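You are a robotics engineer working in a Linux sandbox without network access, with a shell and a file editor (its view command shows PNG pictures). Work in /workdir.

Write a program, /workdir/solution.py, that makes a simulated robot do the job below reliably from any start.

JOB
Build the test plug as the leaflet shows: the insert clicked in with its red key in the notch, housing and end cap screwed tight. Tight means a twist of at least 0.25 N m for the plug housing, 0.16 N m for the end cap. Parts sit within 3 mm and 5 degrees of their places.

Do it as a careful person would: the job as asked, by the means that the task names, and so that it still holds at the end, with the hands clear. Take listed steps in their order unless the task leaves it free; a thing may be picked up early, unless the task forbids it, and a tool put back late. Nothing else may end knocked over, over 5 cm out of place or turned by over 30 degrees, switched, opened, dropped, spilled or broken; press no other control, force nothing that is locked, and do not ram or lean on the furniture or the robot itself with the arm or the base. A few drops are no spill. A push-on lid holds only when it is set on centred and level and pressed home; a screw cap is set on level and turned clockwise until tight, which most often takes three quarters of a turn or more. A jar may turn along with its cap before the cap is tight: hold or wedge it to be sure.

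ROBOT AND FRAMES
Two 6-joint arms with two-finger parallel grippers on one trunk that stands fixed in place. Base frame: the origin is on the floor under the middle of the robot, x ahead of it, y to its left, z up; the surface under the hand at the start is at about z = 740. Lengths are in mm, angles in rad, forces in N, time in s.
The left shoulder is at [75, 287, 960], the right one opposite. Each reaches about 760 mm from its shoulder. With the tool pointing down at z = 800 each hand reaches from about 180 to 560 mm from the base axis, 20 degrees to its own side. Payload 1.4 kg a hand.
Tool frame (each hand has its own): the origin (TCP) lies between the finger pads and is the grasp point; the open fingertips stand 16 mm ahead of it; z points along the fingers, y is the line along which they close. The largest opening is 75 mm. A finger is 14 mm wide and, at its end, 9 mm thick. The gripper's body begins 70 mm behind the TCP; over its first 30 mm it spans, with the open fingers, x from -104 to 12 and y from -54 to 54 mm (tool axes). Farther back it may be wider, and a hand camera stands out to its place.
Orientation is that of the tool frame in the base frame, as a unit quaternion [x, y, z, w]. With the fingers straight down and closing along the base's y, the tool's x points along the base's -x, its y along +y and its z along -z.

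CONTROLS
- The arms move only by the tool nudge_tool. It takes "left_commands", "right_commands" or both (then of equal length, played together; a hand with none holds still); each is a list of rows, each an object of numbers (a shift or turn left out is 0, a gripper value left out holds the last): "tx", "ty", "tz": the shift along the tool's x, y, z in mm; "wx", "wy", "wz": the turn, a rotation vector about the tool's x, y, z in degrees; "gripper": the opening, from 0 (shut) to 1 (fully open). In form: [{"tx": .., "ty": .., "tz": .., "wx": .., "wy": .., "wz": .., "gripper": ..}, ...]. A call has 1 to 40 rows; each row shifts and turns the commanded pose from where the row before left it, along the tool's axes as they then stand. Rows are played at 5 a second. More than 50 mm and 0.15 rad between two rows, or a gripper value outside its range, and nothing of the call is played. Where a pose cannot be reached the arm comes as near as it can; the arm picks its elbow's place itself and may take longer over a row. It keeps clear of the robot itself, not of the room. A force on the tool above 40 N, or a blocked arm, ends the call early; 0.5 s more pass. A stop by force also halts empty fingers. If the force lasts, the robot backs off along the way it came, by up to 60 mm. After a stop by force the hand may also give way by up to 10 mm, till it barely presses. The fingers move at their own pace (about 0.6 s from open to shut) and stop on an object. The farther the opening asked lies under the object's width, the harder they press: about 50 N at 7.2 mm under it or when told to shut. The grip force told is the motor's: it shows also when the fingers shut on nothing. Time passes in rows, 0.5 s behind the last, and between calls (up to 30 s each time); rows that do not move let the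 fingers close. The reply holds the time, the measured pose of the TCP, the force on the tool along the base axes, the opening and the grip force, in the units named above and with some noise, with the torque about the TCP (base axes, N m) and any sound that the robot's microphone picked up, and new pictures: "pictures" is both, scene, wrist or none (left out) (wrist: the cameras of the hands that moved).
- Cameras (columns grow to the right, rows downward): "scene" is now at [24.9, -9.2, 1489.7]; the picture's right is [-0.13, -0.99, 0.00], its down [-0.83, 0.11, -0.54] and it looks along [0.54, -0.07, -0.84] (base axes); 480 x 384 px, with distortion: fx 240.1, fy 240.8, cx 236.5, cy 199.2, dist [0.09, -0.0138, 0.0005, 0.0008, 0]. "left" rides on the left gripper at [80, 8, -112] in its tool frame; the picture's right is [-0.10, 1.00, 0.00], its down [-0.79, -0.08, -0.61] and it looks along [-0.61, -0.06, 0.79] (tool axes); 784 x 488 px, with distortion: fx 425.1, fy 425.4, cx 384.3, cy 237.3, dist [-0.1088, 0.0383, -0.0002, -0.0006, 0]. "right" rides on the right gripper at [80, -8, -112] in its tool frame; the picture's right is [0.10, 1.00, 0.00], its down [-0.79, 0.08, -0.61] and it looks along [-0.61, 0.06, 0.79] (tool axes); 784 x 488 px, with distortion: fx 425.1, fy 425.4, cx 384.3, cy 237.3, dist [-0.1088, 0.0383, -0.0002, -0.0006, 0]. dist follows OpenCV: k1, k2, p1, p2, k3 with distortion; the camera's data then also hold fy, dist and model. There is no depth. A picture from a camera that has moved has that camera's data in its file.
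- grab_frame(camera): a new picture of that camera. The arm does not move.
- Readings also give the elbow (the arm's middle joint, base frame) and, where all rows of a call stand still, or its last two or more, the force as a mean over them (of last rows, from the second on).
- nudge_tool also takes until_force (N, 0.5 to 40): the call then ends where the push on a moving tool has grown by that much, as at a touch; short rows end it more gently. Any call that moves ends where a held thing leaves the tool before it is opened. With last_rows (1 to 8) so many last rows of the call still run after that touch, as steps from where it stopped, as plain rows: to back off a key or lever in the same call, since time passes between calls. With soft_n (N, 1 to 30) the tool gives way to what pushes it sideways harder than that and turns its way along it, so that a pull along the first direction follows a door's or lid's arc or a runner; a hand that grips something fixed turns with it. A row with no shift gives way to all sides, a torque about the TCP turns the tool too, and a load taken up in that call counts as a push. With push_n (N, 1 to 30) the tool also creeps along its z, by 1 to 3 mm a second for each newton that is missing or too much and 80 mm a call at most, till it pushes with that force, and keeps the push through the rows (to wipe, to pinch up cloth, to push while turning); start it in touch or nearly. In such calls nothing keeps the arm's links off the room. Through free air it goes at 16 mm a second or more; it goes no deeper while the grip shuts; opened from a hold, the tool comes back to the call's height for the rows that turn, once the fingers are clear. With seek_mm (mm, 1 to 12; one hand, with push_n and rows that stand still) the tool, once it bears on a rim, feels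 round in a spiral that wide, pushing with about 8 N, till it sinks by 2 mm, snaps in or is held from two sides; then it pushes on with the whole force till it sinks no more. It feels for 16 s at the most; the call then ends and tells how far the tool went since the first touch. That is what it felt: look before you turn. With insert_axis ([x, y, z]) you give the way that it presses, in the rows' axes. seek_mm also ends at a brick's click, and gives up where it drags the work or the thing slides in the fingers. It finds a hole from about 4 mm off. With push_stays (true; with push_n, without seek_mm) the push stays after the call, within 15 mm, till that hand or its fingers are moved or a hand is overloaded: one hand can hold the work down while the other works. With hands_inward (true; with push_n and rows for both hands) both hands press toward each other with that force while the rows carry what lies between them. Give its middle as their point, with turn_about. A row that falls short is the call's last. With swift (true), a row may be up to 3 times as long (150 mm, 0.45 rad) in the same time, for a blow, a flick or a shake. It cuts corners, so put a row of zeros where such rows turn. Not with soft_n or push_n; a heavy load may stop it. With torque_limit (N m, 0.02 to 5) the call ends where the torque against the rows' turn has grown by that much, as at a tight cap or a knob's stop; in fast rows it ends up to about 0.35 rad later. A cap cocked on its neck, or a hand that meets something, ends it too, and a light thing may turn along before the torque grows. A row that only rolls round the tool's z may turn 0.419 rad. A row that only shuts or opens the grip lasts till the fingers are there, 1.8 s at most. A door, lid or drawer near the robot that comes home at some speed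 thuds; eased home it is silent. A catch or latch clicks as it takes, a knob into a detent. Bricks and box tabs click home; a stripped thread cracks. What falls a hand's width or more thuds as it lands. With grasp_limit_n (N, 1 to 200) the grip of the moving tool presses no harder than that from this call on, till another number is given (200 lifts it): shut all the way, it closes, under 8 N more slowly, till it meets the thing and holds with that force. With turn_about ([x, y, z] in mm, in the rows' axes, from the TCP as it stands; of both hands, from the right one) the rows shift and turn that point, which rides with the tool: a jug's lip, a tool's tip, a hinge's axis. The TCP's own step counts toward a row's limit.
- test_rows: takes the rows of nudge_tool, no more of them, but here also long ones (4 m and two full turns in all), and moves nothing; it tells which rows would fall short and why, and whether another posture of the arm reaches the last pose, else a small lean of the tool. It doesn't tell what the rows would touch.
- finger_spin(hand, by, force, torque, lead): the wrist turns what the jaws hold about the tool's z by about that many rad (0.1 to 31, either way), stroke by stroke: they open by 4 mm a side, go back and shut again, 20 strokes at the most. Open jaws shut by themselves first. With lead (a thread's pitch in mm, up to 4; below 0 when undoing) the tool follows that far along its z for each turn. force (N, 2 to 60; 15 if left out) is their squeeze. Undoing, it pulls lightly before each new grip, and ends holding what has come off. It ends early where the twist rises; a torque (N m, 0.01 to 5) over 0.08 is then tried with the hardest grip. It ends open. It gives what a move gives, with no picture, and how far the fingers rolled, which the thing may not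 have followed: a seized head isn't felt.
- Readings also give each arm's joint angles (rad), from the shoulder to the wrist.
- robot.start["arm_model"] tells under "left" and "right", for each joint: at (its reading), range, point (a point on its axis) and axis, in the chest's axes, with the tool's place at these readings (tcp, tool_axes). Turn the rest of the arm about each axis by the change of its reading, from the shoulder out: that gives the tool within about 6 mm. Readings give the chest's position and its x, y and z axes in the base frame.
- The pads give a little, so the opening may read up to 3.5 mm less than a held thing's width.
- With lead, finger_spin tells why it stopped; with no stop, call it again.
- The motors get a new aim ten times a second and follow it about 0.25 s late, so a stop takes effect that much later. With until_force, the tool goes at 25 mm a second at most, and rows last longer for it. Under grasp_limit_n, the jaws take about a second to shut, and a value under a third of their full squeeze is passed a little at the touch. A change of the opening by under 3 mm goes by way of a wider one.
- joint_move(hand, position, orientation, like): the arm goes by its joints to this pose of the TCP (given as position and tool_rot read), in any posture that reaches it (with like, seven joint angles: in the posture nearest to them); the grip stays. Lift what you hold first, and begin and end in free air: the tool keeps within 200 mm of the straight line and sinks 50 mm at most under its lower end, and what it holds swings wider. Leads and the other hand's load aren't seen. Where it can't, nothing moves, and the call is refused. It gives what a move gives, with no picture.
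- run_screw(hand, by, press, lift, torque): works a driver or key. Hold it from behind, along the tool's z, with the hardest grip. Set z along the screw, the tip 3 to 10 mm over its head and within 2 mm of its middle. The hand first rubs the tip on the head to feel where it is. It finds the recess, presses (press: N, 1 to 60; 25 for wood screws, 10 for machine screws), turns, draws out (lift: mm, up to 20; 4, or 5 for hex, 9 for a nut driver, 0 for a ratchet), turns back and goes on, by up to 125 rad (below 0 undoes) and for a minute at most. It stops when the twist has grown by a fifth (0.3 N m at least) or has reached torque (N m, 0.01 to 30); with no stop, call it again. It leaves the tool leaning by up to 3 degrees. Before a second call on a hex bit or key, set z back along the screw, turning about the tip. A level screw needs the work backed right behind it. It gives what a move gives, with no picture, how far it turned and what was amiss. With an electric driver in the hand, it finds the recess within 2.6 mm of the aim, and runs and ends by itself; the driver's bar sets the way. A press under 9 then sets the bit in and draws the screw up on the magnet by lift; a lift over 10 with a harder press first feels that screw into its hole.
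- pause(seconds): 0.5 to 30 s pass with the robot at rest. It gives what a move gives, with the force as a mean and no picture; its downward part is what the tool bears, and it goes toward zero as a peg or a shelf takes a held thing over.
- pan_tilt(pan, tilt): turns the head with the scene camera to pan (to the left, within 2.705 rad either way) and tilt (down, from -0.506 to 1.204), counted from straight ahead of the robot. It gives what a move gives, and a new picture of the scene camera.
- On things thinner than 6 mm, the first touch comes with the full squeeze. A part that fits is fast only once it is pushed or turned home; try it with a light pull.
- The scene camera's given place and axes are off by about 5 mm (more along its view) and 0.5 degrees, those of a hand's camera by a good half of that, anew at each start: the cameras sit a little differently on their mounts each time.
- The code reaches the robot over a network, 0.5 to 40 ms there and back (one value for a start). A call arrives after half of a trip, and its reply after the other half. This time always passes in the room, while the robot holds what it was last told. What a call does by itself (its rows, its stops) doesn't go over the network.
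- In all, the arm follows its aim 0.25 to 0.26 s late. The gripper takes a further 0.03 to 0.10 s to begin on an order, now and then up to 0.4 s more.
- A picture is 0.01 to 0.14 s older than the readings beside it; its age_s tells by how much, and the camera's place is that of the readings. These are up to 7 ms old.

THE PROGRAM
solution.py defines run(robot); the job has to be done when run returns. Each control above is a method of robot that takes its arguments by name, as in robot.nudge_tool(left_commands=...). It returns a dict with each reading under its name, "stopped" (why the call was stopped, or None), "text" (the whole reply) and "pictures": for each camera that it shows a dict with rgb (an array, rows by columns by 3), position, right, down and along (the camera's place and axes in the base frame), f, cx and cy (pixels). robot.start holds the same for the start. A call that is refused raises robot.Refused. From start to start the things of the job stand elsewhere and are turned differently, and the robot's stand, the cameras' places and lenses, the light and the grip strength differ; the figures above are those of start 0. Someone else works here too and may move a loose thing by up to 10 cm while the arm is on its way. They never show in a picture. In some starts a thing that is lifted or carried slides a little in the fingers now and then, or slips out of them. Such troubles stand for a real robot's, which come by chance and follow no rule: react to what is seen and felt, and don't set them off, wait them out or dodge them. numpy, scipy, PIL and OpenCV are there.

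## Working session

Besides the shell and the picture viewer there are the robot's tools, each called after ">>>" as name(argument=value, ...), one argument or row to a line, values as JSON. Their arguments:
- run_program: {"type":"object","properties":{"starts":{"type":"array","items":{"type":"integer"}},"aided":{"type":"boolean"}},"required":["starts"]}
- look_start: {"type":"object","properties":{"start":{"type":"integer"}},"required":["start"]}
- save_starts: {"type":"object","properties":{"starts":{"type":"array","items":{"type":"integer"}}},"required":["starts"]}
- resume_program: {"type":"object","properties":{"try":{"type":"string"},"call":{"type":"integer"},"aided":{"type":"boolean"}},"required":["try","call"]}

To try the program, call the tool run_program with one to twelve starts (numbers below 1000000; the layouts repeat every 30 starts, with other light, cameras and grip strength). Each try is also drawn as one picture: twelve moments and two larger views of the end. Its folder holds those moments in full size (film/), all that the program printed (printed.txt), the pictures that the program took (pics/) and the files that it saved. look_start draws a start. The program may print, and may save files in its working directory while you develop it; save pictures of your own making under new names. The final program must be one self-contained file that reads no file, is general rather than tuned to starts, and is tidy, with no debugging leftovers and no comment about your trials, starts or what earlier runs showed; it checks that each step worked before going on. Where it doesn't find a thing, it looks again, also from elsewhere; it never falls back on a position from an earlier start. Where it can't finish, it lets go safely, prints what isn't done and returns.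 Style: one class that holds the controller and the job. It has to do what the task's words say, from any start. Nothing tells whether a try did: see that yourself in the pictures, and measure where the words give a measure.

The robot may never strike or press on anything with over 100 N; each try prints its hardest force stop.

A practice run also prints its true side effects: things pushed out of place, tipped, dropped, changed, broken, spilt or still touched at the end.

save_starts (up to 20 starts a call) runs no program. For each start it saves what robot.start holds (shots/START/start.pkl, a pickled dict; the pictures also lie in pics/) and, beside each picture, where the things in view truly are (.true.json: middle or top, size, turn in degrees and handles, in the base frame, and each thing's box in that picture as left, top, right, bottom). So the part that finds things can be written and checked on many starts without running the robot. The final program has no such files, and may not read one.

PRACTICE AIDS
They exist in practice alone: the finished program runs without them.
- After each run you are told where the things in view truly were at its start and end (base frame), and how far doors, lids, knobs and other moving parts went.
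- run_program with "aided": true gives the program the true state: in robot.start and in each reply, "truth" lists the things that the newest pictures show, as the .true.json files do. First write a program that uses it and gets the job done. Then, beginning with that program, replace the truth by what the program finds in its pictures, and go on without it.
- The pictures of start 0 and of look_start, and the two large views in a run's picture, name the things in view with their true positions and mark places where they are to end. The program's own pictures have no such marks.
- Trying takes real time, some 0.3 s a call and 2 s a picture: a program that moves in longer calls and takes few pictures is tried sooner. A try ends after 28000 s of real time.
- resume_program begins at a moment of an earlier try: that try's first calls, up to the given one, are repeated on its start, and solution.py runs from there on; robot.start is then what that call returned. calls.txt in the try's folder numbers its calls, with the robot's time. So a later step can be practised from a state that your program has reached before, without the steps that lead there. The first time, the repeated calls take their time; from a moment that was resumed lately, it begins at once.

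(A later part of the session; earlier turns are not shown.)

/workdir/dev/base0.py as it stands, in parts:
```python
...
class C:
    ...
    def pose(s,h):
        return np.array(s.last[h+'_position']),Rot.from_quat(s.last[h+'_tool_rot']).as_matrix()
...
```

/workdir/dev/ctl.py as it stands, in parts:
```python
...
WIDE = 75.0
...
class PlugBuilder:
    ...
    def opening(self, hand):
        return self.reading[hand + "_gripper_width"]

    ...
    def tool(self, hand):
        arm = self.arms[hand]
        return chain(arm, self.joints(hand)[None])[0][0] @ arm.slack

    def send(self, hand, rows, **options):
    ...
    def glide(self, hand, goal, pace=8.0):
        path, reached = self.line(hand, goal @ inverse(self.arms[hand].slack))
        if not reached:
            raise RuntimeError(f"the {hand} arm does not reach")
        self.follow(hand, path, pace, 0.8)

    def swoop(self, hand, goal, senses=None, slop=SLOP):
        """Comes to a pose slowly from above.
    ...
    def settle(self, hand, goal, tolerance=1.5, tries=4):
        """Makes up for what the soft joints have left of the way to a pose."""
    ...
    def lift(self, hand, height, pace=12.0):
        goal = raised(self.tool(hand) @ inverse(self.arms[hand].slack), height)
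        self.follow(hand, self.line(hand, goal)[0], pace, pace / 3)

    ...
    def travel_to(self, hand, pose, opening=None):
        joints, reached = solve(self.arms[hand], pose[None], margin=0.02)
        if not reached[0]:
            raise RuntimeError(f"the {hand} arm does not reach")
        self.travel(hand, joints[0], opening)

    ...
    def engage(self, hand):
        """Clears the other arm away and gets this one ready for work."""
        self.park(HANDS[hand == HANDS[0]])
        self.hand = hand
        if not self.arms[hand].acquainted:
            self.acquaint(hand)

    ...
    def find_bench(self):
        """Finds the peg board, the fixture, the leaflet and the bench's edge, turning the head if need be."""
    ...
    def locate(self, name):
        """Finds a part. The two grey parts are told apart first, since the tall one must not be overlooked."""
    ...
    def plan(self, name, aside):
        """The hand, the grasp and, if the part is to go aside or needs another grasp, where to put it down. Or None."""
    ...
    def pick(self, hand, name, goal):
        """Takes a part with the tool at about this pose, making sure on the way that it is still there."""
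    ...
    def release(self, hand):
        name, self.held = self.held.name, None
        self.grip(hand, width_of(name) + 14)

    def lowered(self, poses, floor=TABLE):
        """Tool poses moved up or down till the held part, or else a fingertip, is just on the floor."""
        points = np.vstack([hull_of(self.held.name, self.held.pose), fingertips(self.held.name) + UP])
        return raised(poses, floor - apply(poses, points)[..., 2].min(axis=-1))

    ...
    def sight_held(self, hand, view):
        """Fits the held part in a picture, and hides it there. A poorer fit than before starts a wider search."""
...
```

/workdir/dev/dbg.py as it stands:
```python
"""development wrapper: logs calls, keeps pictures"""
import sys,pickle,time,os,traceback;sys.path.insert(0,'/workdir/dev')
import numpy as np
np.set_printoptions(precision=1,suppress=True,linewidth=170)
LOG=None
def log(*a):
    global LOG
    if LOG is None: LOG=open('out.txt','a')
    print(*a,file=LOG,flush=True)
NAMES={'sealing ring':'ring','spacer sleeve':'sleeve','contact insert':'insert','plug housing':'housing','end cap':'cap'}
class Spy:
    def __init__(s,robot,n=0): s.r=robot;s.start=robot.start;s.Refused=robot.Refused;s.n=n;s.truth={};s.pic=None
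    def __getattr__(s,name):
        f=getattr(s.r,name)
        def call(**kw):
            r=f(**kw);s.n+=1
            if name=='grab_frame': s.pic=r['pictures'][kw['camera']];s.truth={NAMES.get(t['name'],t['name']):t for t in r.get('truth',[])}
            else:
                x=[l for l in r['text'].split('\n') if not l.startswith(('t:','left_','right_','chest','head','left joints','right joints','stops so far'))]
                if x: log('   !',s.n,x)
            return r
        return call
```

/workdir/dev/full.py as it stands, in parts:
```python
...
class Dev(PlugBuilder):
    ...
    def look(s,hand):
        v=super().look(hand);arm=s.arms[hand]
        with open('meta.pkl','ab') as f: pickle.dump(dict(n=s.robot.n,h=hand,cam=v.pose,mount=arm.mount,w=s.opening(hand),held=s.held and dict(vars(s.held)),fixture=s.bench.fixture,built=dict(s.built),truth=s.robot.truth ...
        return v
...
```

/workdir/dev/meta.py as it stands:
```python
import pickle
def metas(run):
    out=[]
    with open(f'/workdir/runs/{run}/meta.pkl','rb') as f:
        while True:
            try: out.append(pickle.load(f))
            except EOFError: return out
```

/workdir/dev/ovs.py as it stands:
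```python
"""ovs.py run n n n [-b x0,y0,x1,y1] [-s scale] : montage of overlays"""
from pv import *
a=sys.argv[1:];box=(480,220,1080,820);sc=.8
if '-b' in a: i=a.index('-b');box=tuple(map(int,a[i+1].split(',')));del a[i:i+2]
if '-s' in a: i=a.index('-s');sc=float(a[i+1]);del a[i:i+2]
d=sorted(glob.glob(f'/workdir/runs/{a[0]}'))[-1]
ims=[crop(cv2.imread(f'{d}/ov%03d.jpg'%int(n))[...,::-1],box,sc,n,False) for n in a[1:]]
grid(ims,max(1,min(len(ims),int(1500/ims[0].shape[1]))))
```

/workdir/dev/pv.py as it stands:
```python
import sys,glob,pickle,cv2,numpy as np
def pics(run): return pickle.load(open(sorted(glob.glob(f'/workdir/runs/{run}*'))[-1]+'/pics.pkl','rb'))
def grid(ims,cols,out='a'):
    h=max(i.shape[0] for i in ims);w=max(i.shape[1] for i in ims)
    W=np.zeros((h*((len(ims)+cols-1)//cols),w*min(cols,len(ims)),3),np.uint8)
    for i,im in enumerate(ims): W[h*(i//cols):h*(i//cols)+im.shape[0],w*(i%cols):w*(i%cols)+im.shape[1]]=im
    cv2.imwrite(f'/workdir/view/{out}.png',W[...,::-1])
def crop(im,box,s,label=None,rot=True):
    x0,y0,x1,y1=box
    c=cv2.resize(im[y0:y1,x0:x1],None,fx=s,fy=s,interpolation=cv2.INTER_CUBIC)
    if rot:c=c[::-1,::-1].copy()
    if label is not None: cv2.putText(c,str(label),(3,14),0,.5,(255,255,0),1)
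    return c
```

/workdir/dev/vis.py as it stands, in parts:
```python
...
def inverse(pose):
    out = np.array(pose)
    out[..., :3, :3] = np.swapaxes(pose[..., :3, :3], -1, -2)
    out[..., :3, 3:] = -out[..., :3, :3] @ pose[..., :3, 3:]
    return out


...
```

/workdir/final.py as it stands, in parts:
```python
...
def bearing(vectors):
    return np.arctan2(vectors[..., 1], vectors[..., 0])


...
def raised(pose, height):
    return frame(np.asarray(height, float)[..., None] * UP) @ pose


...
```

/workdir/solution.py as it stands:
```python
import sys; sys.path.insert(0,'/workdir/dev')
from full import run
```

```bash
cd /workdir; sed -n '/pick ring/,/== insert/p' runs/045_start101/out.txt | cut -c1-130 | grep -v "inspect l r 0.[123]\|examine . r 0.[012]" | head -60; sed -n '/pick ring/,/== sleeve/p' runs/045_start97/out.txt | cut -c1-130 | head -70; rm -f view/a.png; python3 dev/ovs.py 045_start110 34 39 41 43 -b 380,120,1180,920 -s 0.47
```

```text
18 pick ring l r 0.73/1.00 [497.3  -4.9 756.3] [-0.4  0.5] 
20 pick ring l r 0.70/1.00 [496.5  -4.5 756.7] [0.1 0.1] 
22 pick ring l r 0.70/1.00 [496.2  -4.7 756.8] [0.  0.1] 
27    at [-1.   1.8 97.6] [ 4.8 11.8]   h0.85/0.84 f0.87/0.64 G [-1.5  0.4 10. ]
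   ! 28 ['stopped in row 15 (left hand): the held thing left the tool; the commanded pose is now the measured one']
28 ERROR the ring slipped out of the fingers
== ring call 30 t 88 setbacks 1
32 inspect l r 0.52/1.00 [469.3 111.3 826.1] [-32.9  -5.5] 
32    at [-4.9 -8.5 83.2] [19.6 27. ]   G 
38 pick ring l r 0.47/1.00 [476.6 110.1 827.1] [-34.4  -3.4] 
40 pick ring l r 0.44/1.00 [480.2 111.7 828.7] [-34.3  -4. ] 
42 pick ring l r 0.39/1.00 [482.2 111.3 829.9] [-34.9  -4.4] 
44 ERROR the fingers missed the ring
== ring call 46 t 130 setbacks 2
50 inspect l r 0.55/1.00 [440.7 105.8 802.8] [ 6.6 27.2] 
50    at [11.4 15.7 59.9] [ 14.4 -24. ]   G 
54 pick ring l r 0.21/1.00 [450.9 117.6 802. ] [ 6.4 27.3] 
54 ERROR the ring is no longer where it was seen
== ring call 56 t 158 setbacks 3
62 inspect l r 0.84/1.00 [439.9 105.5 801.6] [-5.8 -6.7] 
62    at [11.7 16.5 58.8] [-0.6  8.8]   G 
64 pick ring l r 0.26/1.00 [439.4 101.7 801.1] [-5.7 -6.7] 
64 ERROR the ring is no longer where it was seen
== ring call 66 t 189 setbacks 4
96 ERROR the ring was not found
== ring call 98 t 287 setbacks 5
100 inspect l r 0.09/1.00 [460.2 109.1 815.8] [0.3 0.4]  f0.90/0.77
100 inspect l r 0.47/1.00 [439.6 106.7 804.3] [12.3 18.5] 
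108 examine l r 0.33/1.00 [486.2 131.4 741.5] [ 1.7 -1.4] 
144 ERROR the ring was not found
== ring call 146 t 448 setbacks 6
148 inspect l r 0.75/1.00 [443.5 112.8 802.9] [-38.8  14.7] 
148    at [12.  16.8 60. ] [38.2 16.2]   G 
154 pick ring l r 0.76/1.00 [444.8 113.3 803. ] [-39.7  13.3] 
156 pick ring l r 0.75/1.00 [444.7 113.  802.9] [-40.6  13.6] 
158 pick ring l r 0.74/1.00 [444.2 112.6 803.1] [-40.7  13.7] 
159 ERROR the fingers missed the ring
== ring call 161 t 485 setbacks 7
171 examine l r 0.92/1.00 [319.  140.3 739. ] [ 0.3 -0.5] 
171 plan ring 3.4 left az 240 tilt 0 
173 pick ring l r 0.91/1.00 [319.4 139.5 740.1] [-0.3 -0.1] 
175 pick ring l r 0.90/1.00 [318.9 139.5 739.9] [-0.2 -0.1] 
177 pick ring l r 0.90/1.00 [319.4 139.8 740.3] [-0.4 -0.2] 
181    at [-3.8  1.6 97.6] [-1.1 -0. ]   h0.85/0.86 f0.81/0.54 G [-0.3  0.  16.5]
183    at [ 0.5 -0.7 78.1] [-0.3  0.1]   h0.83/0.86 f0.82/0.53 G [-0.3  0.  16.4]
185    at [-0.3  0.5 65.6] [-0.5 -2.1]   h0.70/0.79 f0.82/0.51 G [ 0.8  0.5 14.2]
189 inspect l r 0.81/1.00 [464.3 116.9 801.9] [0.6 0.1]  f0.81/0.67
189    at [-0.3 -0.5 59.1] [-0.4 -0.5]   G 
== insert call 189 t 555 setbacks 0
25 pick ring r r 0.77/1.00 [516.8 -34.4 754.6] [0.2 0.3]  f0.79/0.96 f0.82/0.90 f0.80/1.00
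27 pick ring r r 0.72/1.00 [517.8 -35.2 754.7] [-0.1  0.2] 
29 pick ring r r 0.69/1.00 [516.  -33.4 754. ] [0.1 0.3] 
36    at [ -2.3   1.8 102. ] [ 10.9 -11.3]   h0.86/0.78 f0.75/0.77 G [-1.  -0.4  5.9]
38    at [ 0.4 -1.8 91.4] [0.4 0.4]   h0.86/0.78 f0.74/0.68 G [-0.9 -0.4  5.8]
40    at [-2.3 -1.6 78.1] [0.1 0.1]   h0.78/0.76 f0.78/0.60 G [-0.8 -0.4  5.5]
42    at [-1.5  1.3 78.2] [ 0.3 -0.2]   h0.79/0.76 f0.79/0.61 G [-0.6 -0.4  5.3]
44    at [-2.3 -1.7 78.1] [0.5 0.2]   h0.79/0.76 f0.76/0.61 G [-0.7 -0.4  5.4]
46    at [-1.3  1.6 78.2] [ 0.4 -0. ]   h0.77/0.76 f0.78/0.61 G [-0.7 -0.4  5.4]
48    at [-2.3 -2.4 78.1] [0.2 0.1]   h0.80/0.78 f0.77/0.63 G [-0.8 -0.4  5.5]
50    at [-1.9  0.  78. ] [0.5 0.2]   h0.78/0.78 f0.78/0.60 G [-0.8 -0.4  5.6]
52    at [ -3.4 -14.7  74. ] [0.8 3. ]   h0.76/0.78 f0.72/0.58 G [-0.9 -0.4  5.7]
55    at [-2.4 -3.1 78.1] [ 0.2 -0.8]   h0.79/0.78 f0.76/0.64 G [-0.9 -0.5  5.7]
57    at [-1.7  0.3 78.2] [ 0.2 -0.6]   h0.79/0.78 f0.78/0.61 G [-0.9 -0.4  5.5]
59    at [-1.   2.9 78.3] [ 0.2 -0.2]   h0.76/0.78 f0.79/0.61 G [-0.8 -0.4  5.5]
61    at [-1.4  2.4 78.4] [ 0.1 -0.5]   h0.77/0.78 f0.79/0.61 G [-0.8 -0.4  5.5]
63    at [-1.9  0.7 78.3] [ 0.1 -0.3]   h0.80/0.78 f0.78/0.60 G [-0.9 -0.4  5.5]
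65    at [-1.8  1.1 78.3] [0.4 0. ]   h0.79/0.78 f0.78/0.60 G [-0.9 -0.4  5.5]
67    at [-2.3  0.2 78.1] [0.5 0. ]   h0.79/0.79 f0.78/0.60 G [-0.9 -0.5  5.6]
69    at [-2.5  0.2 78.2] [0.3 0.5]   h0.78/0.79 f0.78/0.60 G [-0.9 -0.5  5.6]
72    at [-2.2  0.1 78.1] [ 0.3 -0.2]   h0.78/0.79 f0.78/0.61 G [-0.9 -0.5  5.7]
74    at [-2.2  0.1 78.1] [ 0.5 -0.4]   h0.79/0.79 f0.77/0.61 G [-0.9 -0.5  5.6]
76    at [-2.6 -0.6 78.4] [-0.1 -0.3]   h0.79/0.78 f0.77/0.62 G [-0.8 -0.4  5.5]
78    at [-2.5 -1.  78.2] [ 0.5 -0.3]   h0.79/0.79 f0.77/0.61 G [-0.8 -0.5  5.5]
80    at [-2.5 -0.6 78.3] [ 0.3 -0.1]   h0.78/0.78 f0.77/0.61 G [-0.8 -0.5  5.5]
82    at [-2.5 -0.8 78.2] [ 0.7 -0.3]   h0.78/0.78 f0.76/0.61 G [-0.8 -0.5  5.4]
84    at [-2.5 -2.5 78.4] [0.6 0.7]   h0.79/0.79 f0.77/0.62 G [-0.8 -0.5  5.5]
85 ERROR the ring slipped out of the fingers
== ring call 87 t 250 setbacks 1
89 inspect r r 0.11/1.00 [418.9  67.4 801.8] [-0.1  0.1]  f0.80/0.71
89 inspect r r 0.15/1.00 [418.1  68.  805.7] [-15.4   2.8] 
91 inspect r r 0.10/1.00 [418.7  67.6 801.7] [-0.3 -0.2]  f0.83/0.76
91 inspect r r 0.15/1.00 [414.8  65.9 812.1] [-2.5  5.3] 
94 inspect l r 0.15/1.00 [418.9  67.1 802.7] [-0.5  0.2]  f0.88/0.71
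94 inspect l r 0.17/1.00 [418.1  73.2 803. ] [-10.4   1.3] 
98 examine l r 0.76/1.00 [380.3 121.3 746.6] [-11.8  13.8] 
98 plan ring 1.5 left az 180 tilt 0 
100 pick ring l r 0.77/1.00 [382.1 122.1 746. ] [-12.7  13.2] 
102 pick ring l r 0.79/1.00 [382.4 122.1 746. ] [-12.8  13.1] 
104 pick ring l r 0.72/1.00 [381.8 120.9 745.8] [-12.7  13.2] 
111    at [-2.7 -0.7 98. ] [1.  1.5]   h0.81/0.88 f0.87/0.81 G [ 0.5  0.1 15.6]
113    at [ 0.2  0.  77.4] [ 0.4 -0.1]   h0.80/0.88 f0.87/0.73 G [ 0.7  0.1 15.5]
115    at [ 0.4  0.4 63.6] [ 0.5 -0.5]   h0.66/0.81 f0.86/0.72 G [ 0.9  0.1 15.3]
119 inspect l r 0.74/1.00 [419.3  66.6 802.1] [ 0.2 -0.6]  f0.86/0.71
119    at [-0.3  0.3 59.4] [-0.6  0.3]   G 
== insert call 119 t 334 setbacks 0
123 examine r i 0.76/1.00 [ 555.2 -102.9  738. ] [-0.2  0.3] 
123 plan insert 2.3 right az 225 tilt 20 
125 pick insert r i 0.71/1.00 [ 556.9 -105.5  738.1] [-0.3  0.3] 
127 pick insert r i 0.66/1.00 [ 556.3 -105.4  738.7] [-0.3  0.3] 
129 pick insert r i 0.63/1.00 [ 555.9 -105.1  738.7] [-0.2  0.3] 
133    at [-1.8  3.2 93.8] [ 0.1 -0.3] spin 1.7  h0.62/0.71 f0.74/0.56 G [12.7 -0.1 39.9]
135    at [-0.5 -0.8 79.5] [-0.   0.1] spin -0.5  h0.61/0.71 f0.79/0.55 G [12.7 -0.1 40.1]
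137    at [ 0.8 -0.9 76. ] [-0.1 -0.2] spin -0.0  h0.59/0.69 f0.82/0.56 G [12.7 -0.1 40.1]
139    at [ 0.   0.4 78.5] [-0.2  0.1] spin 0.1  h0.60/0.69 f0.81/0.58 G [12.8 -0.  40. ]
141    at [-0.6 -0.4 59. ] [0.2 0.6] spin 0.1  h0.47/0.56 f0.86/0.58 G [12.6 -0.  40. ]
143    at [-0.1 -0.8 54.2] [-0.3  1.5] spin 1.2  h0.51/0.53 f0.86/0.60 G [12.4  0.8 40. ]
   ! 145 ['heard: snap']
   ! 146 ['heard: pop']
149 inspect r i 0.67/1.00 [419.6  66.4 793.5] [ 0.4 -0.4]  f0.81/0.40
149    at [-0.7  0.3 50.8] [-0.6 -0. ]   G 
== sleeve call 149 t 399 setbacks 0
```

View /workdir/view/a.png

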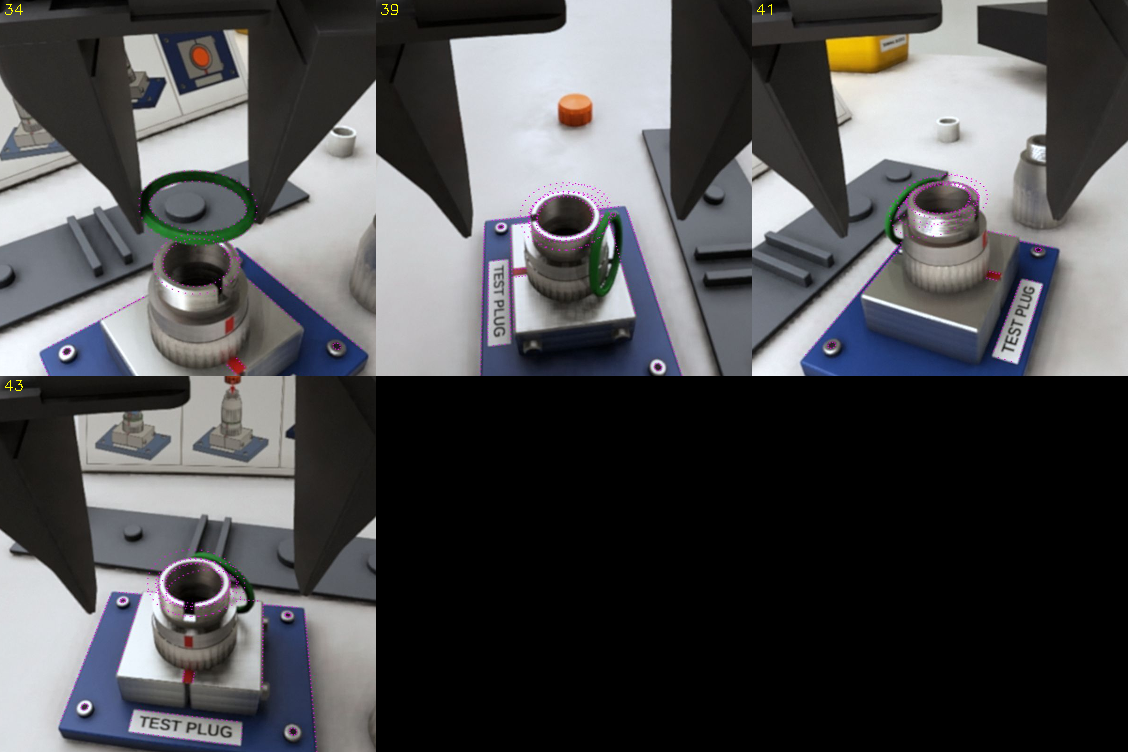

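```bash
cd /workdir; cat > /tmp/t.py <<'EOF'
import sys,glob;sys.path.insert(0,'/workdir/dev')
from meta import *
from ctl import *
np.set_printoptions(precision=1,suppress=True,linewidth=170)
for d in sorted(glob.glob('/workdir/runs/04[3-5]*')):
    r=d.split('/')[-1];M=metas(r)
    i=next(i for i,m in enumerate(M) if m['held'])
    if i+1>=len(M): continue
    p,a,b=M[i-1],M[i],M[i+1];tool=p['cam']@inverse(p['mount'])
    B=p['truth'].get('peg board');G0=a['held']['pose'];G1=b['held']['pose'] if b['held'] else None
    L=[l for l in open(d+'/out.txt') if ' at [' in l][0]
    ydir=np.degrees(bearing(tool[:3,1]))-B['yaw']
    f=lambda G:'%s pitch %5.1f roll %5.1f'%(G[:3,3],np.degrees(np.arctan2(G[0,2],-G[2,2])),np.degrees(np.arcsin(G[1,2])))
    print(r[4:],p['h'][0],'close-vs-board %4.0f'%((ydir+90)%180-90),'plan',f(G0),'| got',f(G1) if G1 is not None else L[9:60].strip(),'w %.1f'%a['w'],'truth tilt',a['truth']['ring']['tilt'],'calls',p['n'],a['n'])
EOF
python3 /tmp/t.py
```

```text
start0 r close-vs-board   43 plan [ 2.7  0.  12.2] pitch -29.9 roll  -0.1 | got [ 5.4  0.1 13.8] pitch -30.6 roll  -0.2 w 40.5 truth tilt 1 calls 29 35
start17 r close-vs-board  -30 plan [-0.2  0.  13.7] pitch  -0.0 roll  -0.0 | got [0.2 0.2 9.5] pitch  -2.6 roll  -4.5 w 40.3 truth tilt 4 calls 29 33
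start2 l close-vs-board   30 plan [-0.5  0.  13.8] pitch   0.0 roll  -0.1 | got [ 1.2 -0.1 12.5] pitch  -0.1 roll   1.5 w 40.3 truth tilt 2 calls 22 29
start22 l close-vs-board   30 plan [ 0.3  0.  12.7] pitch   0.1 roll  -0.1 | got [0.  0.2 8.1] pitch   3.9 roll  -6.5 w 39.9 truth tilt 7 calls 35 39
start5 r close-vs-board   15 plan [ 0.8 -0.  11.9] pitch  -0.2 roll   0.1 | got [ 1.4 -0.1  8.6] pitch  -1.3 roll   4.1 w 40.3 truth tilt 4 calls 31 35
start8 r close-vs-board   20 plan [-1.1 -0.  11.4] pitch  15.0 roll   0.1 | got [-0.3 -0.1  9.8] pitch  15.5 roll   1.1 w 40.6 truth tilt 3 calls 22 29
start90 r close-vs-board   58 plan [ 4.3 -0.  15. ] pitch -30.3 roll   0.0 | got [ 6.1  0.  18.4] pitch -30.6 roll   0.0 w 39.5 truth tilt 1 calls 29 37
start91 r close-vs-board   32 plan [ 1.   0.  13.5] pitch  -0.1 roll  -0.2 | got [ 1.8 -0.1 11.9] pitch  -2.2 roll   4.0 w 40.1 truth tilt 5 calls 29 33
start93 r close-vs-board   26 plan [ 0.6 -0.  14.5] pitch  -0.2 roll   0.0 | got [-0.1 -0.1 13.5] pitch  -0.7 roll   2.8 w 40.5 truth tilt 3 calls 29 33
start94 r close-vs-board  -30 plan [ 0.3  0.  14.1] pitch  -0.0 roll  -0.5 | got [ 0.6  0.2 12.1] pitch  -1.2 roll  -3.0 w 40.3 truth tilt 3 calls 31 35
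start96 r close-vs-board  -15 plan [-0.1 -0.  14.1] pitch  -0.0 roll   0.2 | got [-0.2  0.2 13.7] pitch  -0.0 roll  -1.3 w 40.5 truth tilt 2 calls 33 38
start98 r close-vs-board  -25 plan [ 2.   0.  14.1] pitch -15.3 roll  -0.2 | got [ 1.  -0.2 11.2] pitch -12.4 roll   5.5 w 40.3 truth tilt 7 calls 22 26
start100 r close-vs-board  -18 plan [ 1.8  0.  13.4] pitch   0.1 roll  -0.0 | got [ 1.5 -0.1 11.9] pitch   0.9 roll   1.5 w 40.5 truth tilt 2 calls 31 35
start101 l close-vs-board  -11 plan [ 0.2 -0.  13.2] pitch -15.1 roll   0.0 | got [-1.   1.8 97.6] [ 4.8 11.8]   h0.85/0.84 f0.87/0.6 w 39.2 truth tilt 13 calls 22 27
start102 r close-vs-board   -5 plan [ 0.4 -0.  13.6] pitch   0.1 roll   0.1 | got [ 1.  -0.1 11.1] pitch   0.1 roll   5.1 w 40.3 truth tilt 5 calls 22 27
start103 r close-vs-board  -30 plan [ 1.  -0.  13.1] pitch  -0.1 roll   0.0 | got [ 0.8  0.1 11.9] pitch  -0.8 roll  -3.2 w 40.3 truth tilt 3 calls 29 35
start104 l close-vs-board   -9 plan [ 3.4  0.  12.9] pitch -30.4 roll  -0.2 | got [ 0.8 -0.   9.7] pitch -30.1 roll  -3.9 w 40.1 truth tilt 4 calls 24 28
start105 r close-vs-board  -29 plan [ 2.   0.  14.2] pitch  -0.2 roll  -0.2 | got [ 1.9  0.  13.3] pitch  -0.2 roll   0.3 w 40.7 truth tilt 1 calls 29 33
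start106 r close-vs-board  -30 plan [ 1.1 -0.  14.8] pitch   0.0 roll   0.1 | got [ 1.4  0.1 12.3] pitch  -1.3 roll  -2.8 w 40.0 truth tilt 3 calls 29 33
start108 l close-vs-board   30 plan [ 0.6 -0.  13.9] pitch -29.7 roll   0.1 | got [-0.5  0.1 12.6] pitch -27.7 roll  -3.7 w 40.3 truth tilt 5 calls 22 29
start109 l close-vs-board  -22 plan [ 1.6  0.  13.2] pitch -30.2 roll  -0.1 | got [0.1 0.3 9.5] pitch -33.3 roll  -8.7 w 40.0 truth tilt 9 calls 22 27
start110 l close-vs-board  -10 plan [-0.2  0.  13.7] pitch -19.7 roll  -0.1 | got [-0.8  2.  96.8] [2.1 4.6]   h0.89/0.82 f0.73/0.66 w 39.9 truth tilt 5 calls 30 34
start97 r close-vs-board   30 plan [ 1.5 -0.  13.2] pitch -20.1 roll   0.0 | got [-1.  -0.4  5.9] pitch -28.4 roll  14.0 w 39.0 truth tilt 17 calls 29 36
start99 r close-vs-board  -25 plan [ 0.4 -0.  13.3] pitch  -0.2 roll   0.2 | got [ 0.2 -0.3 11.1] pitch   3.4 roll  10.0 w 39.9 truth tilt 10 calls 22 26
```

```bash
cd /workdir; grep -h "heard" runs/045_start97/out.txt; cat > dev/x_ring.py <<'EOF'
from full import *
class X(Dev):
    var=0
    def grip(s,hand,opening):
        if opening: return super().grip(hand,opening)
        z0=s.tool(hand)[2,3];w=s.opening(hand)
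        if s.var==0: super().grip(hand,0)
        elif s.var==1: s.send(hand,[{'gripper':x/WIDE} for x in np.arange(w-3,32,-2.)]+[{'gripper':0},{}])
        elif s.var==2:
            s.send(hand,[{'gripper':0},{},{}],grasp_limit_n=5);s.look(hand);t=s.robot.truth['ring'];s.msg+=' soft tilt %s w %.1f'%(t['tilt'],s.opening(hand))
            s.send(hand,[{'gripper':0},{}],grasp_limit_n=200)
        s.look(hand);t=s.robot.truth['ring'];s.msg+=' closed: z %s tilt %s dz %.1f w %.1f F %.0f'%(t['centre'][2],t['tilt'],s.tool(hand)[2,3]-z0,s.opening(hand),s.reading[hand+'_grip_force'])
def run(robot):
    b=X(Spy(robot));b.find_bench();b.locate('ring');hand,goal,_=b.plan('ring',False);b.engage(hand);hand,goal,_=b.plan('ring',False);b.engage(hand)
    P=b.known['ring'].copy();k=int(abs(P[0,3]))
    for i in range(6):
        b.var=(i+k)%3;b.msg='RES var %d'%b.var;b.known['ring']=b.loose['ring']=P.copy()
        try:
            b.pick(hand,'ring',goal);G0=b.held.pose[:3,3].copy();b.sight_held(hand,b.look(hand));G=b.held.pose
            log(b.msg,'| lifted tilt',b.robot.truth['ring']['tilt'],'dG',G[:3,3]-G0,'roll %.1f'%np.degrees(np.arcsin(G[1,2])))
            g=b.lowered(goal,TABLE+RAILS-1) if 0 else raised(goal,P[2,3]-(goal@G)[2,3]+1)
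            b.glide(hand,g,4);b.settle(hand,g,2.5,2);b.release(hand);b.lift(hand,30)
        except RuntimeError as e: log('RES',e);return
EOF
echo "import sys; sys.path.insert(0,'/workdir/dev')
from x_ring import run" > solution.py
```

```text
   ! 145 ['heard: snap']
   ! 146 ['heard: pop']
   ! 185 ['heard: snap']
```

>>> run_program(
  starts=[97,99,101,109],
  aided=true,
)

```text
start 97: the program ran to its end; ended at 177 s after 80 calls; force stops 0; side effects: plug rest is still touched; plug seal is still touched; picture: runs/046_start97/film.png
truly, at the start (base frame, mm): sealing ring middle [523.0, -28.0, 757.0], turned -135.0 degrees; spacer sleeve middle [720.0, 178.0, 751.0], turned 145.0 degrees; contact insert middle [562.0, -95.0, 765.0], turned -128.0 degrees; plug housing middle [397.0, -46.0, 771.0], turned -176.0 degrees; end cap middle [508.0, -142.0, 750.0], turned -37.0 degrees; terminal block middle [322.0, -614.0, 753.0], turned -140.0 degrees; bench bin middle [354.0, -651.0, 782.0], turned -135.0 degrees; terminal block middle [385.0, -687.0, 753.0], turned -130.0 degrees; peg board middle [523.0, -28.0, 747.0], turned -135.0 degrees
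truly, at the end (base frame, mm): sealing ring middle [541.0, -31.0, 772.0], turned -97.0 degrees; spacer sleeve middle [720.0, 178.0, 751.0], turned 145.0 degrees; contact insert middle [564.0, -94.0, 765.0], turned -141.0 degrees; plug housing middle [397.0, -46.0, 771.0], turned -176.0 degrees; end cap middle [599.0, -74.0, 750.0], turned 21.0 degrees; peg board middle [533.0, -28.0, 748.0], turned -106.0 degrees; leaflet middle [707.0, -181.0, 873.0], turned -135.0 degrees

start 99: the program ran to its end; ended at 202 s after 110 calls; force stops 0; side effects: none; picture: runs/046_start99/film.png
truly, at the start (base frame, mm): sealing ring middle [523.0, -281.0, 757.0], turned -140.0 degrees; spacer sleeve middle [498.0, -334.0, 757.0], turned 106.0 degrees; contact insert middle [364.0, -414.0, 752.0], turned -57.0 degrees; plug housing middle [682.0, -106.0, 771.0], turned -63.0 degrees; end cap middle [449.0, -213.0, 750.0], turned 124.0 degrees; peg board middle [523.0, -281.0, 747.0], turned -140.0 degrees; leaflet middle [641.0, -422.0, 873.0], turned -136.0 degrees
truly, at the end (base frame, mm): sealing ring middle [524.0, -281.0, 757.0], turned -136.0 degrees; spacer sleeve middle [498.0, -334.0, 757.0], turned 106.0 degrees; contact insert middle [364.0, -414.0, 752.0], turned -57.0 degrees; plug housing middle [682.0, -106.0, 771.0], turned -63.0 degrees; end cap middle [449.0, -213.0, 750.0], turned 124.0 degrees; peg board middle [523.0, -281.0, 747.0], turned -140.0 degrees; leaflet middle [641.0, -422.0, 873.0], turned -136.0 degrees

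start 101: the program ran to its end; ended at 193 s after 106 calls; force stops 0; side effects: none; picture: runs/046_start101/film.png
truly, at the start (base frame, mm): sealing ring middle [492.0, -7.0, 757.0], turned -139.0 degrees; spacer sleeve middle [602.0, -33.0, 751.0], turned -54.0 degrees; contact insert middle [552.0, -90.0, 765.0], turned -128.0 degrees; plug housing middle [398.0, -44.0, 777.0], turned -33.0 degrees; end cap middle [353.0, -96.0, 755.0], turned 29.0 degrees; peg board middle [492.0, -7.0, 747.0], turned -139.0 degrees
truly, at the end (base frame, mm): sealing ring middle [490.0, -7.0, 757.0], turned -140.0 degrees; spacer sleeve middle [602.0, -33.0, 751.0], turned -54.0 degrees; contact insert middle [552.0, -90.0, 765.0], turned -128.0 degrees; plug housing middle [398.0, -44.0, 777.0], turned -33.0 degrees; end cap middle [353.0, -96.0, 755.0], turned 29.0 degrees; peg board middle [492.0, -7.0, 747.0], turned -139.0 degrees; leaflet middle [763.0, -128.0, 873.0], turned -136.0 degrees; terminal block middle [357.0, -579.0, 753.0], turned -140.0 degrees; bench bin middle [389.0, -615.0, 782.0], turned -135.0 degrees; terminal block middle [421.0, -651.0, 753.0], turned -130.0 degrees

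start 109: the program ran to its end; ended at 207 s after 111 calls; force stops 0; side effects: none; picture: runs/046_start109/film.png
truly, at the start (base frame, mm): sealing ring middle [575.0, 9.0, 757.0], turned -128.0 degrees; spacer sleeve middle [592.0, 84.0, 757.0], turned -143.0 degrees; contact insert middle [348.0, 90.0, 765.0], turned -83.0 degrees; plug housing middle [480.0, -37.0, 775.0], turned 27.0 degrees; end cap middle [366.0, -29.0, 750.0], turned 171.0 degrees; leaflet middle [625.0, -261.0, 873.0], turned -145.0 degrees; peg board middle [575.0, 9.0, 747.0], turned -128.0 degrees
truly, at the end (base frame, mm): sealing ring middle [575.0, 8.0, 757.0], turned -126.0 degrees; spacer sleeve middle [592.0, 84.0, 757.0], turned -143.0 degrees; contact insert middle [348.0, 90.0, 765.0], turned -83.0 degrees; plug housing middle [480.0, -37.0, 775.0], turned 27.0 degrees; end cap middle [366.0, -29.0, 750.0], turned 171.0 degrees; peg board middle [575.0, 9.0, 747.0], turned -128.0 degrees; leaflet middle [625.0, -261.0, 873.0], turned -145.0 degrees; terminal block middle [322.0, -614.0, 753.0], turned -140.0 degrees; bench bin middle [354.0, -650.0, 782.0], turned -135.0 degrees; terminal block middle [386.0, -687.0, 753.0], turned -130.0 degrees
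```

```bash
cd /workdir; grep -h RES runs/046*/out.txt | sort -s -k3,3
```

```text
RES var 0 closed: z 757.0 tilt 2 dz -1.5 w 40.3 F 50 | lifted tilt 2 dG [-0.8 -0.1 -1.6] roll 1.9
RES var 0 closed: z 758.0 tilt 5 dz -0.5 w 40.5 F 50 | lifted tilt 5 dG [ 0.7 -0.2 -1.9] roll 4.5
RES var 0 closed: z 758.0 tilt 5 dz -0.8 w 40.3 F 53 | lifted tilt 5 dG [-1.  -0.2 -2.1] roll 4.2
RES var 0 closed: z 759.0 tilt 4 dz 1.0 w 40.6 F 53 | lifted tilt 4 dG [-1.3  0.1 -0.1] roll -4.8
RES var 0 closed: z 758.0 tilt 3 dz -0.4 w 40.1 F 57 | lifted tilt 4 dG [-0.5  0.  -1.1] roll 2.8
RES var 0 closed: z 757.0 tilt 1 dz -0.9 w 40.5 F 60 | lifted tilt 2 dG [-0.1  0.  -0.8] roll -1.1
RES var 0 closed: z 757.0 tilt 2 dz -1.9 w 40.4 F 60 | lifted tilt 2 dG [-1.3  0.  -2.3] roll -1.3
RES var 1 closed: z 757.0 tilt 2 dz -3.5 w 40.7 F 49 | lifted tilt 2 dG [-1.9 -0.1 -4. ] roll 1.3
RES var 1 closed: z 758.0 tilt 2 dz -1.4 w 40.5 F 49 | lifted tilt 2 dG [-1.2  0.  -2. ] roll -1.2
RES var 1 closed: z 758.0 tilt 3 dz -1.1 w 40.6 F 52 | lifted tilt 3 dG [-2.6 -0.2 -2.2] roll 2.0
RES var 1 closed: z 758.0 tilt 4 dz -1.5 w 40.5 F 52 | lifted tilt 4 dG [-1.6 -0.2 -2.4] roll 3.1
RES var 1 closed: z 758.0 tilt 0 dz -2.3 w 40.5 F 56 | lifted tilt 1 dG [-0.3  0.1 -3.3] roll 0.1
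RES var 1 closed: z 757.0 tilt 0 dz -2.5 w 40.7 F 59 | lifted tilt 1 dG [ 0.2 -0.  -2.1] roll -0.4
RES var 1 closed: z 757.0 tilt 1 dz -2.5 w 40.4 F 59 | lifted tilt 1 dG [ 0.  -0.1 -3.2] roll 0.8
RES var 2 soft tilt 5 w 41.5 closed: z 758.0 tilt 5 dz -0.7 w 40.8 F 46 | lifted tilt 5 dG [-0.  -0.2 -1.8] roll 4.8
RES var 2 soft tilt 1 w 41.5 closed: z 757.0 tilt 1 dz -1.4 w 40.7 F 48 | lifted tilt 1 dG [-0.6 -0.  -1.5] roll -0.8
RES var 2 soft tilt 4 w 41.3 closed: z 761.0 tilt 4 dz 0.5 w 40.4 F 48 | lifted tilt 4 dG [-1.4  0.1 -3.8] roll -4.4
RES var 2 soft tilt 1 w 41.8 closed: z 757.0 tilt 1 dz -3.7 w 40.6 F 49 | lifted tilt 1 dG [-2.8  0.  -3.2] roll -1.9
RES var 2 soft tilt 0 w 41.0 closed: z 759.0 tilt 0 dz -1.3 w 40.0 F 55 | lifted tilt 0 dG [-0.9  0.1 -2.6] roll -0.1
RES var 2 soft tilt 2 w 41.6 closed: z 757.0 tilt 2 dz -0.8 w 40.7 F 54 | lifted tilt 2 dG [-0.4  0.  -1. ] roll -1.3
RES var 2 soft tilt 3 w 41.4 closed: z 758.0 tilt 3 dz -2.7 w 40.3 F 58 | lifted tilt 4 dG [ 1.   0.  -3.9] roll -3.2
RES the fingers missed the ring
```

```bash
cd /workdir; tail -22 runs/046_start97/out.txt | cut -c1-150; ls runs/046_start97/ov* | tail -8 | tr '\n' ' '; rm -f view/a.png; python3 dev/ovs.py 046_start97 $(ls runs/046_start97/ov* | tail -4 | sed -E 's/.*ov0*([0-9]+).jpg/\1/') -b 380,220,1180,976 -s 0.47
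```

```text
12 twin l s 0.54/1.00 [394.9 -98.6 743.8] [-7.8 12. ] 
14 examine l s 0.77/1.00 [721.5 182.1 741.2] [0.6 0.2] 
14 twin l h 0.53/1.00 [738.6 147.7 741.8] [ 5.7 -5.3] 
16 examine l r 0.79/1.00 [523.3 -27.  756. ] [0.3 0.4] 
16 plan ring 2.3 right az 345 tilt 20 
23 plan ring 2.3 right az 345 tilt 20 
25 pick ring r r 0.76/1.00 [517.2 -35.6 755. ] [0.3 0.5]  f0.79/0.96 f0.83/0.90 f0.82/1.00
27 pick ring r r 0.73/1.00 [517.  -35.8 754.2] [0.2 0.4] 
29 pick ring r r 0.70/1.00 [516.8 -35.5 754. ] [0.  0.3] 
RES var 0 closed: z 758.0 tilt 3 dz -0.4 w 40.1 F 57 | lifted tilt 4 dG [-0.5  0.  -1.1] roll 2.8
40 pick ring r r 0.75/1.00 [518.7 -33.6 754.7] [0.5 0.2]  h0.85/0.82
42 pick ring r r 0.74/1.00 [519.2 -35.7 754.2] [0.3 0.3] 
44 pick ring r r 0.73/1.00 [519.  -35.7 753.9] [0.3 0.2] 
RES var 1 closed: z 758.0 tilt 0 dz -2.3 w 40.5 F 56 | lifted tilt 1 dG [-0.3  0.1 -3.3] roll 0.1
55 pick ring r r 0.76/1.00 [519.6 -33.  754.5] [0.4 0.3]  h0.85/0.81
57 pick ring r r 0.74/1.00 [521.  -35.5 754.2] [ 0.2 -0. ] 
59 pick ring r r 0.70/1.00 [520.7 -35.  754.5] [0.2 0. ] 
RES var 2 soft tilt 0 w 41.0 closed: z 759.0 tilt 0 dz -1.3 w 40.0 F 55 | lifted tilt 0 dG [-0.9  0.1 -2.6] roll -0.1
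72 pick ring r r 0.76/1.00 [518.1 -32.  754.3] [0.5 0.6]  h0.84/0.79
74 pick ring r r 0.73/1.00 [518.3 -32.8 754.4] [0.2 0.1] 
76 pick ring r r 0.72/1.00 [519.4 -33.4 754.6] [-0.   0.1] 
RES the fingers missed the ring
runs/046_start97/ov048.jpg runs/046_start97/ov055.jpg runs/046_start97/ov057.jpg runs/046_start97/ov059.jpg runs/046_start97/ov065.jpg runs/046_start97/ov072.jpg runs/046_start97/ov074.jpg runs/046_start97/ov076.jpg 
```

View /workdir/view/a.png

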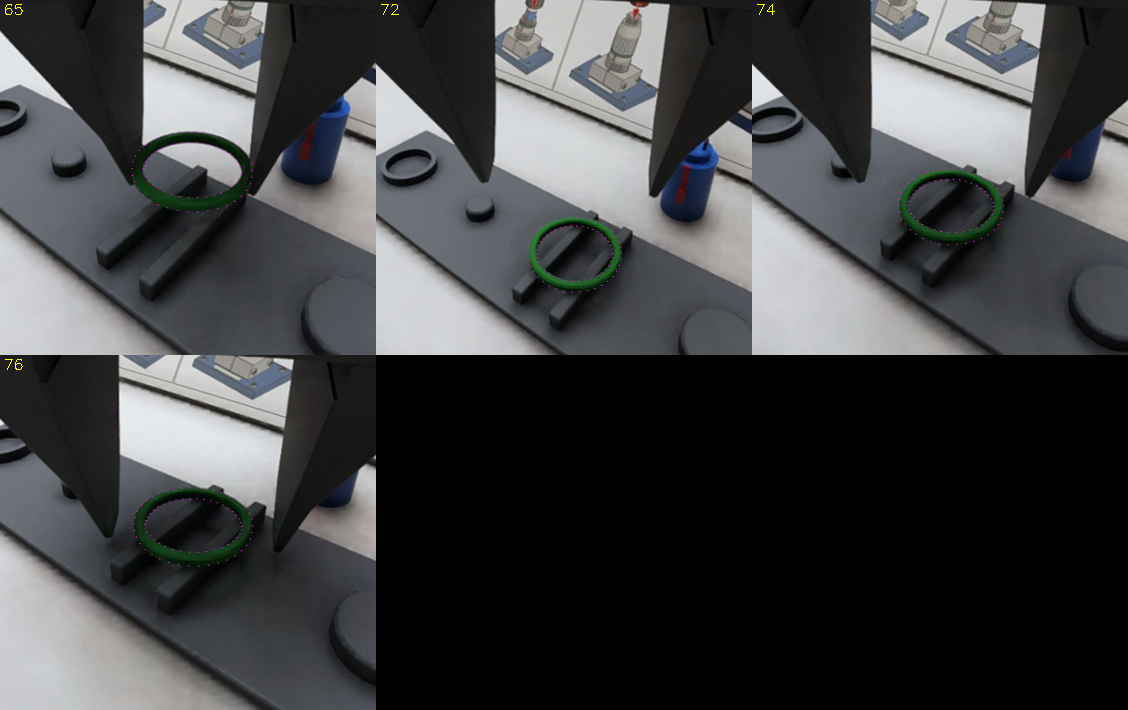

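```bash
cd /workdir; cat > dev/x_ring.py <<'EOF'
from full import *
def run(robot):
    b=Dev(Spy(robot));b.find_bench();b.locate('ring');hand,goal,_=b.plan('ring',False);b.engage(hand);hand,goal,_=b.plan('ring',False);b.engage(hand)
    goal=raised(goal,30);b.travel_to(hand,raised(goal,30),58)
    def seq(tag,steps):
        p=b.tool(hand)[:3,3];out=[]
        for s in steps:
            if s=='p': b.send(hand,[{}])
            elif s=='P': b.reading=b.robot.pause(seconds=4)
            else: b.send(hand,[{'gripper':s/WIDE},{}])
            out.append('%s %s'%(s,b.tool(hand)[:3,3]-p))
        log('RES',tag,'err',p-goal[:3,3],*out)
    for i in range(2):
        b.glide(hand,goal);seq('glide',['p','p','P',30,58]);b.lift(hand,25)
        b.glide(hand,goal);b.settle(hand,goal);seq('settle',['p','p','P',30,58]);b.lift(hand,25)
        b.swoop(hand,goal);seq('swoop',[30,58,'p','P']);b.lift(hand,25)
        b.glide(hand,raised(goal,-20));b.glide(hand,goal);seq('below',['p','P',30,58]);b.lift(hand,25)
EOF
```

```text
(no output)
```

>>> run_program(
  starts=[97,99],
  aided=true,
)

```text
start 97: the program ran to its end; ended at 210 s after 82 calls; force stops 0; side effects: none; picture: runs/047_start97/film.png
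truly, at the start (base frame, mm): sealing ring middle [523.0, -28.0, 757.0], turned -135.0 degrees; spacer sleeve middle [720.0, 178.0, 751.0], turned 145.0 degrees; contact insert middle [562.0, -95.0, 765.0], turned -128.0 degrees; plug housing middle [397.0, -46.0, 771.0], turned -176.0 degrees; end cap middle [508.0, -142.0, 750.0], turned -37.0 degrees; terminal block middle [322.0, -614.0, 753.0], turned -140.0 degrees; bench bin middle [354.0, -651.0, 782.0], turned -135.0 degrees; terminal block middle [385.0, -687.0, 753.0], turned -130.0 degrees; peg board middle [523.0, -28.0, 747.0], turned -135.0 degrees
truly, at the end (base frame, mm): sealing ring middle [523.0, -28.0, 757.0], turned -135.0 degrees; spacer sleeve middle [720.0, 178.0, 751.0], turned 145.0 degrees; contact insert middle [562.0, -95.0, 765.0], turned -128.0 degrees; plug housing middle [397.0, -46.0, 771.0], turned -176.0 degrees; end cap middle [508.0, -142.0, 750.0], turned -37.0 degrees; peg board middle [523.0, -28.0, 747.0], turned -135.0 degrees; leaflet middle [687.0, -173.0, 873.0], turned -139.0 degrees

start 99: the program ran to its end; ended at 184 s after 76 calls; force stops 0; side effects: none; picture: runs/047_start99/film.png
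truly, at the start (base frame, mm): sealing ring middle [523.0, -281.0, 757.0], turned -140.0 degrees; spacer sleeve middle [498.0, -334.0, 757.0], turned 106.0 degrees; contact insert middle [364.0, -414.0, 752.0], turned -57.0 degrees; plug housing middle [682.0, -106.0, 771.0], turned -63.0 degrees; end cap middle [449.0, -213.0, 750.0], turned 124.0 degrees; peg board middle [523.0, -281.0, 747.0], turned -140.0 degrees; leaflet middle [641.0, -422.0, 873.0], turned -136.0 degrees
truly, at the end (base frame, mm): sealing ring middle [523.0, -281.0, 757.0], turned -140.0 degrees; spacer sleeve middle [498.0, -334.0, 757.0], turned 106.0 degrees; contact insert middle [364.0, -414.0, 752.0], turned -57.0 degrees; plug housing middle [682.0, -106.0, 771.0], turned -63.0 degrees; end cap middle [449.0, -213.0, 750.0], turned 124.0 degrees; peg board middle [523.0, -281.0, 747.0], turned -140.0 degrees; leaflet middle [641.0, -422.0, 873.0], turned -136.0 degrees
```

```bash
cd /workdir; grep -h RES runs/047*/out.txt | sed 's/  */ /g'
```

```text
RES glide err [1. 0.2 4.8] p [-0. -0. 0.1] p [-0. -0. 0.1] P [ 0.1 -0. -0. ] 30 [ 0.3 -0.4 -0. ] 58 [ 0.3 -0.5 -1.1]
RES settle err [-0.1 -0.4 -0.9] p [-0. -0. 0.1] p [ 0.1 -0. 0.1] P [0.1 0.1 0.2] 30 [ 0.8 -0.2 -0.7] 58 [ 0.2 -0.4 -0.9]
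RES swoop err [ 0.2 -0.1 8.3] 30 [ 0.2 0.1 -0.4] 58 [ 0.1 0.5 -2. ] p [ 0.1 0.5 -2. ] P [ 0.2 0.5 -2. ]
RES below err [ 0.1 0.1 -8.4] p [-1.1 -0.4 0.4] P [-0.9 -0.4 0.5] 30 [-0.2 -0.3 3.6] 58 [-0.3 -0.2 3.5]
RES glide err [-1.4 -1. 0.2] p [0. 0. 0.] p [0. 0. 0.] P [-0. -0. 0.1] 30 [-0.1 0.1 0.1] 58 [0.1 0.3 0.1]
RES settle err [ 0.7 0.7 -1.3] p [ 0.1 -0. 0.1] p [0.1 0.1 0.1] P [0.2 0.1 0.1] 30 [-0.1 -0.1 -0.5] 58 [-0.5 -0.5 -2.4]
RES swoop err [0.5 1. 7.3] 30 [ 0.4 0.3 -0.2] 58 [-0.6 -0.1 -3.7] p [-0.6 -0.1 -3.7] P [-0.6 -0.2 -3.7]
RES below err [-0.8 -1.1 -5.5] p [-0.1 0.1 0. ] P [0. 0.1 0.1] 30 [0.7 0.6 2.1] 58 [0.6 0.8 2.1]
RES glide err [-0.5 0.4 -0.5] p [0. 0. 0.] p [0. 0. 0.] P [-0.1 0. -0.1] 30 [ 0.7 -0.1 -0.8] 58 [ 0.1 0.3 -2.6]
RES settle err [0.8 0.4 2.8] p [0. 0. 0.] p [0. 0. 0.] P [-0.1 0. -0.2] 30 [-0.7 0.1 -1.2] 58 [-1.4 0. -2.6]
RES swoop err [0.9 0.6 7.2] 30 [-0.1 -0.2 -1. ] 58 [ 0.4 -0.4 -1.3] p [ 0.4 -0.3 -1.4] P [ 0.4 -0.3 -1.4]
RES below err [-2.2 -0.1 -8.4] p [0. 0. 0.] P [0.2 0.1 0.2] 30 [0.6 0.2 2.2] 58 [0.4 0.1 2. ]
RES glide err [1.2 0.3 8. ] p [ 0. -0.1 -0.3] p [ 0. -0.1 -0.3] P [-0.1 -0.1 -0.4] 30 [ 0.3 -0. -0.4] 58 [ 0.5 -0. -0.4]
RES settle err [-0.4 -0.1 0.4] p [-0.1 0. -0.1] p [-0.1 0. -0.1] P [-0.2 -0.1 -0.2] 30 [ 0. -0.1 -1.1] 58 [-0.3 0.4 -2.2]
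RES swoop err [1.3 0.3 7.6] 30 [ 0.7 0.2 -0.7] 58 [ 1.4 0.5 -0.6] p [ 1.4 0.5 -0.6] P [ 1.3 0.6 -0.8]
RES below err [-2.3 0.9 -7.3] p [ 0.2 -0.7 0.3] P [ 0.3 -0.6 0.6] 30 [ 1. -0.5 1.4] 58 [ 1.4 -0.5 2.3]
```

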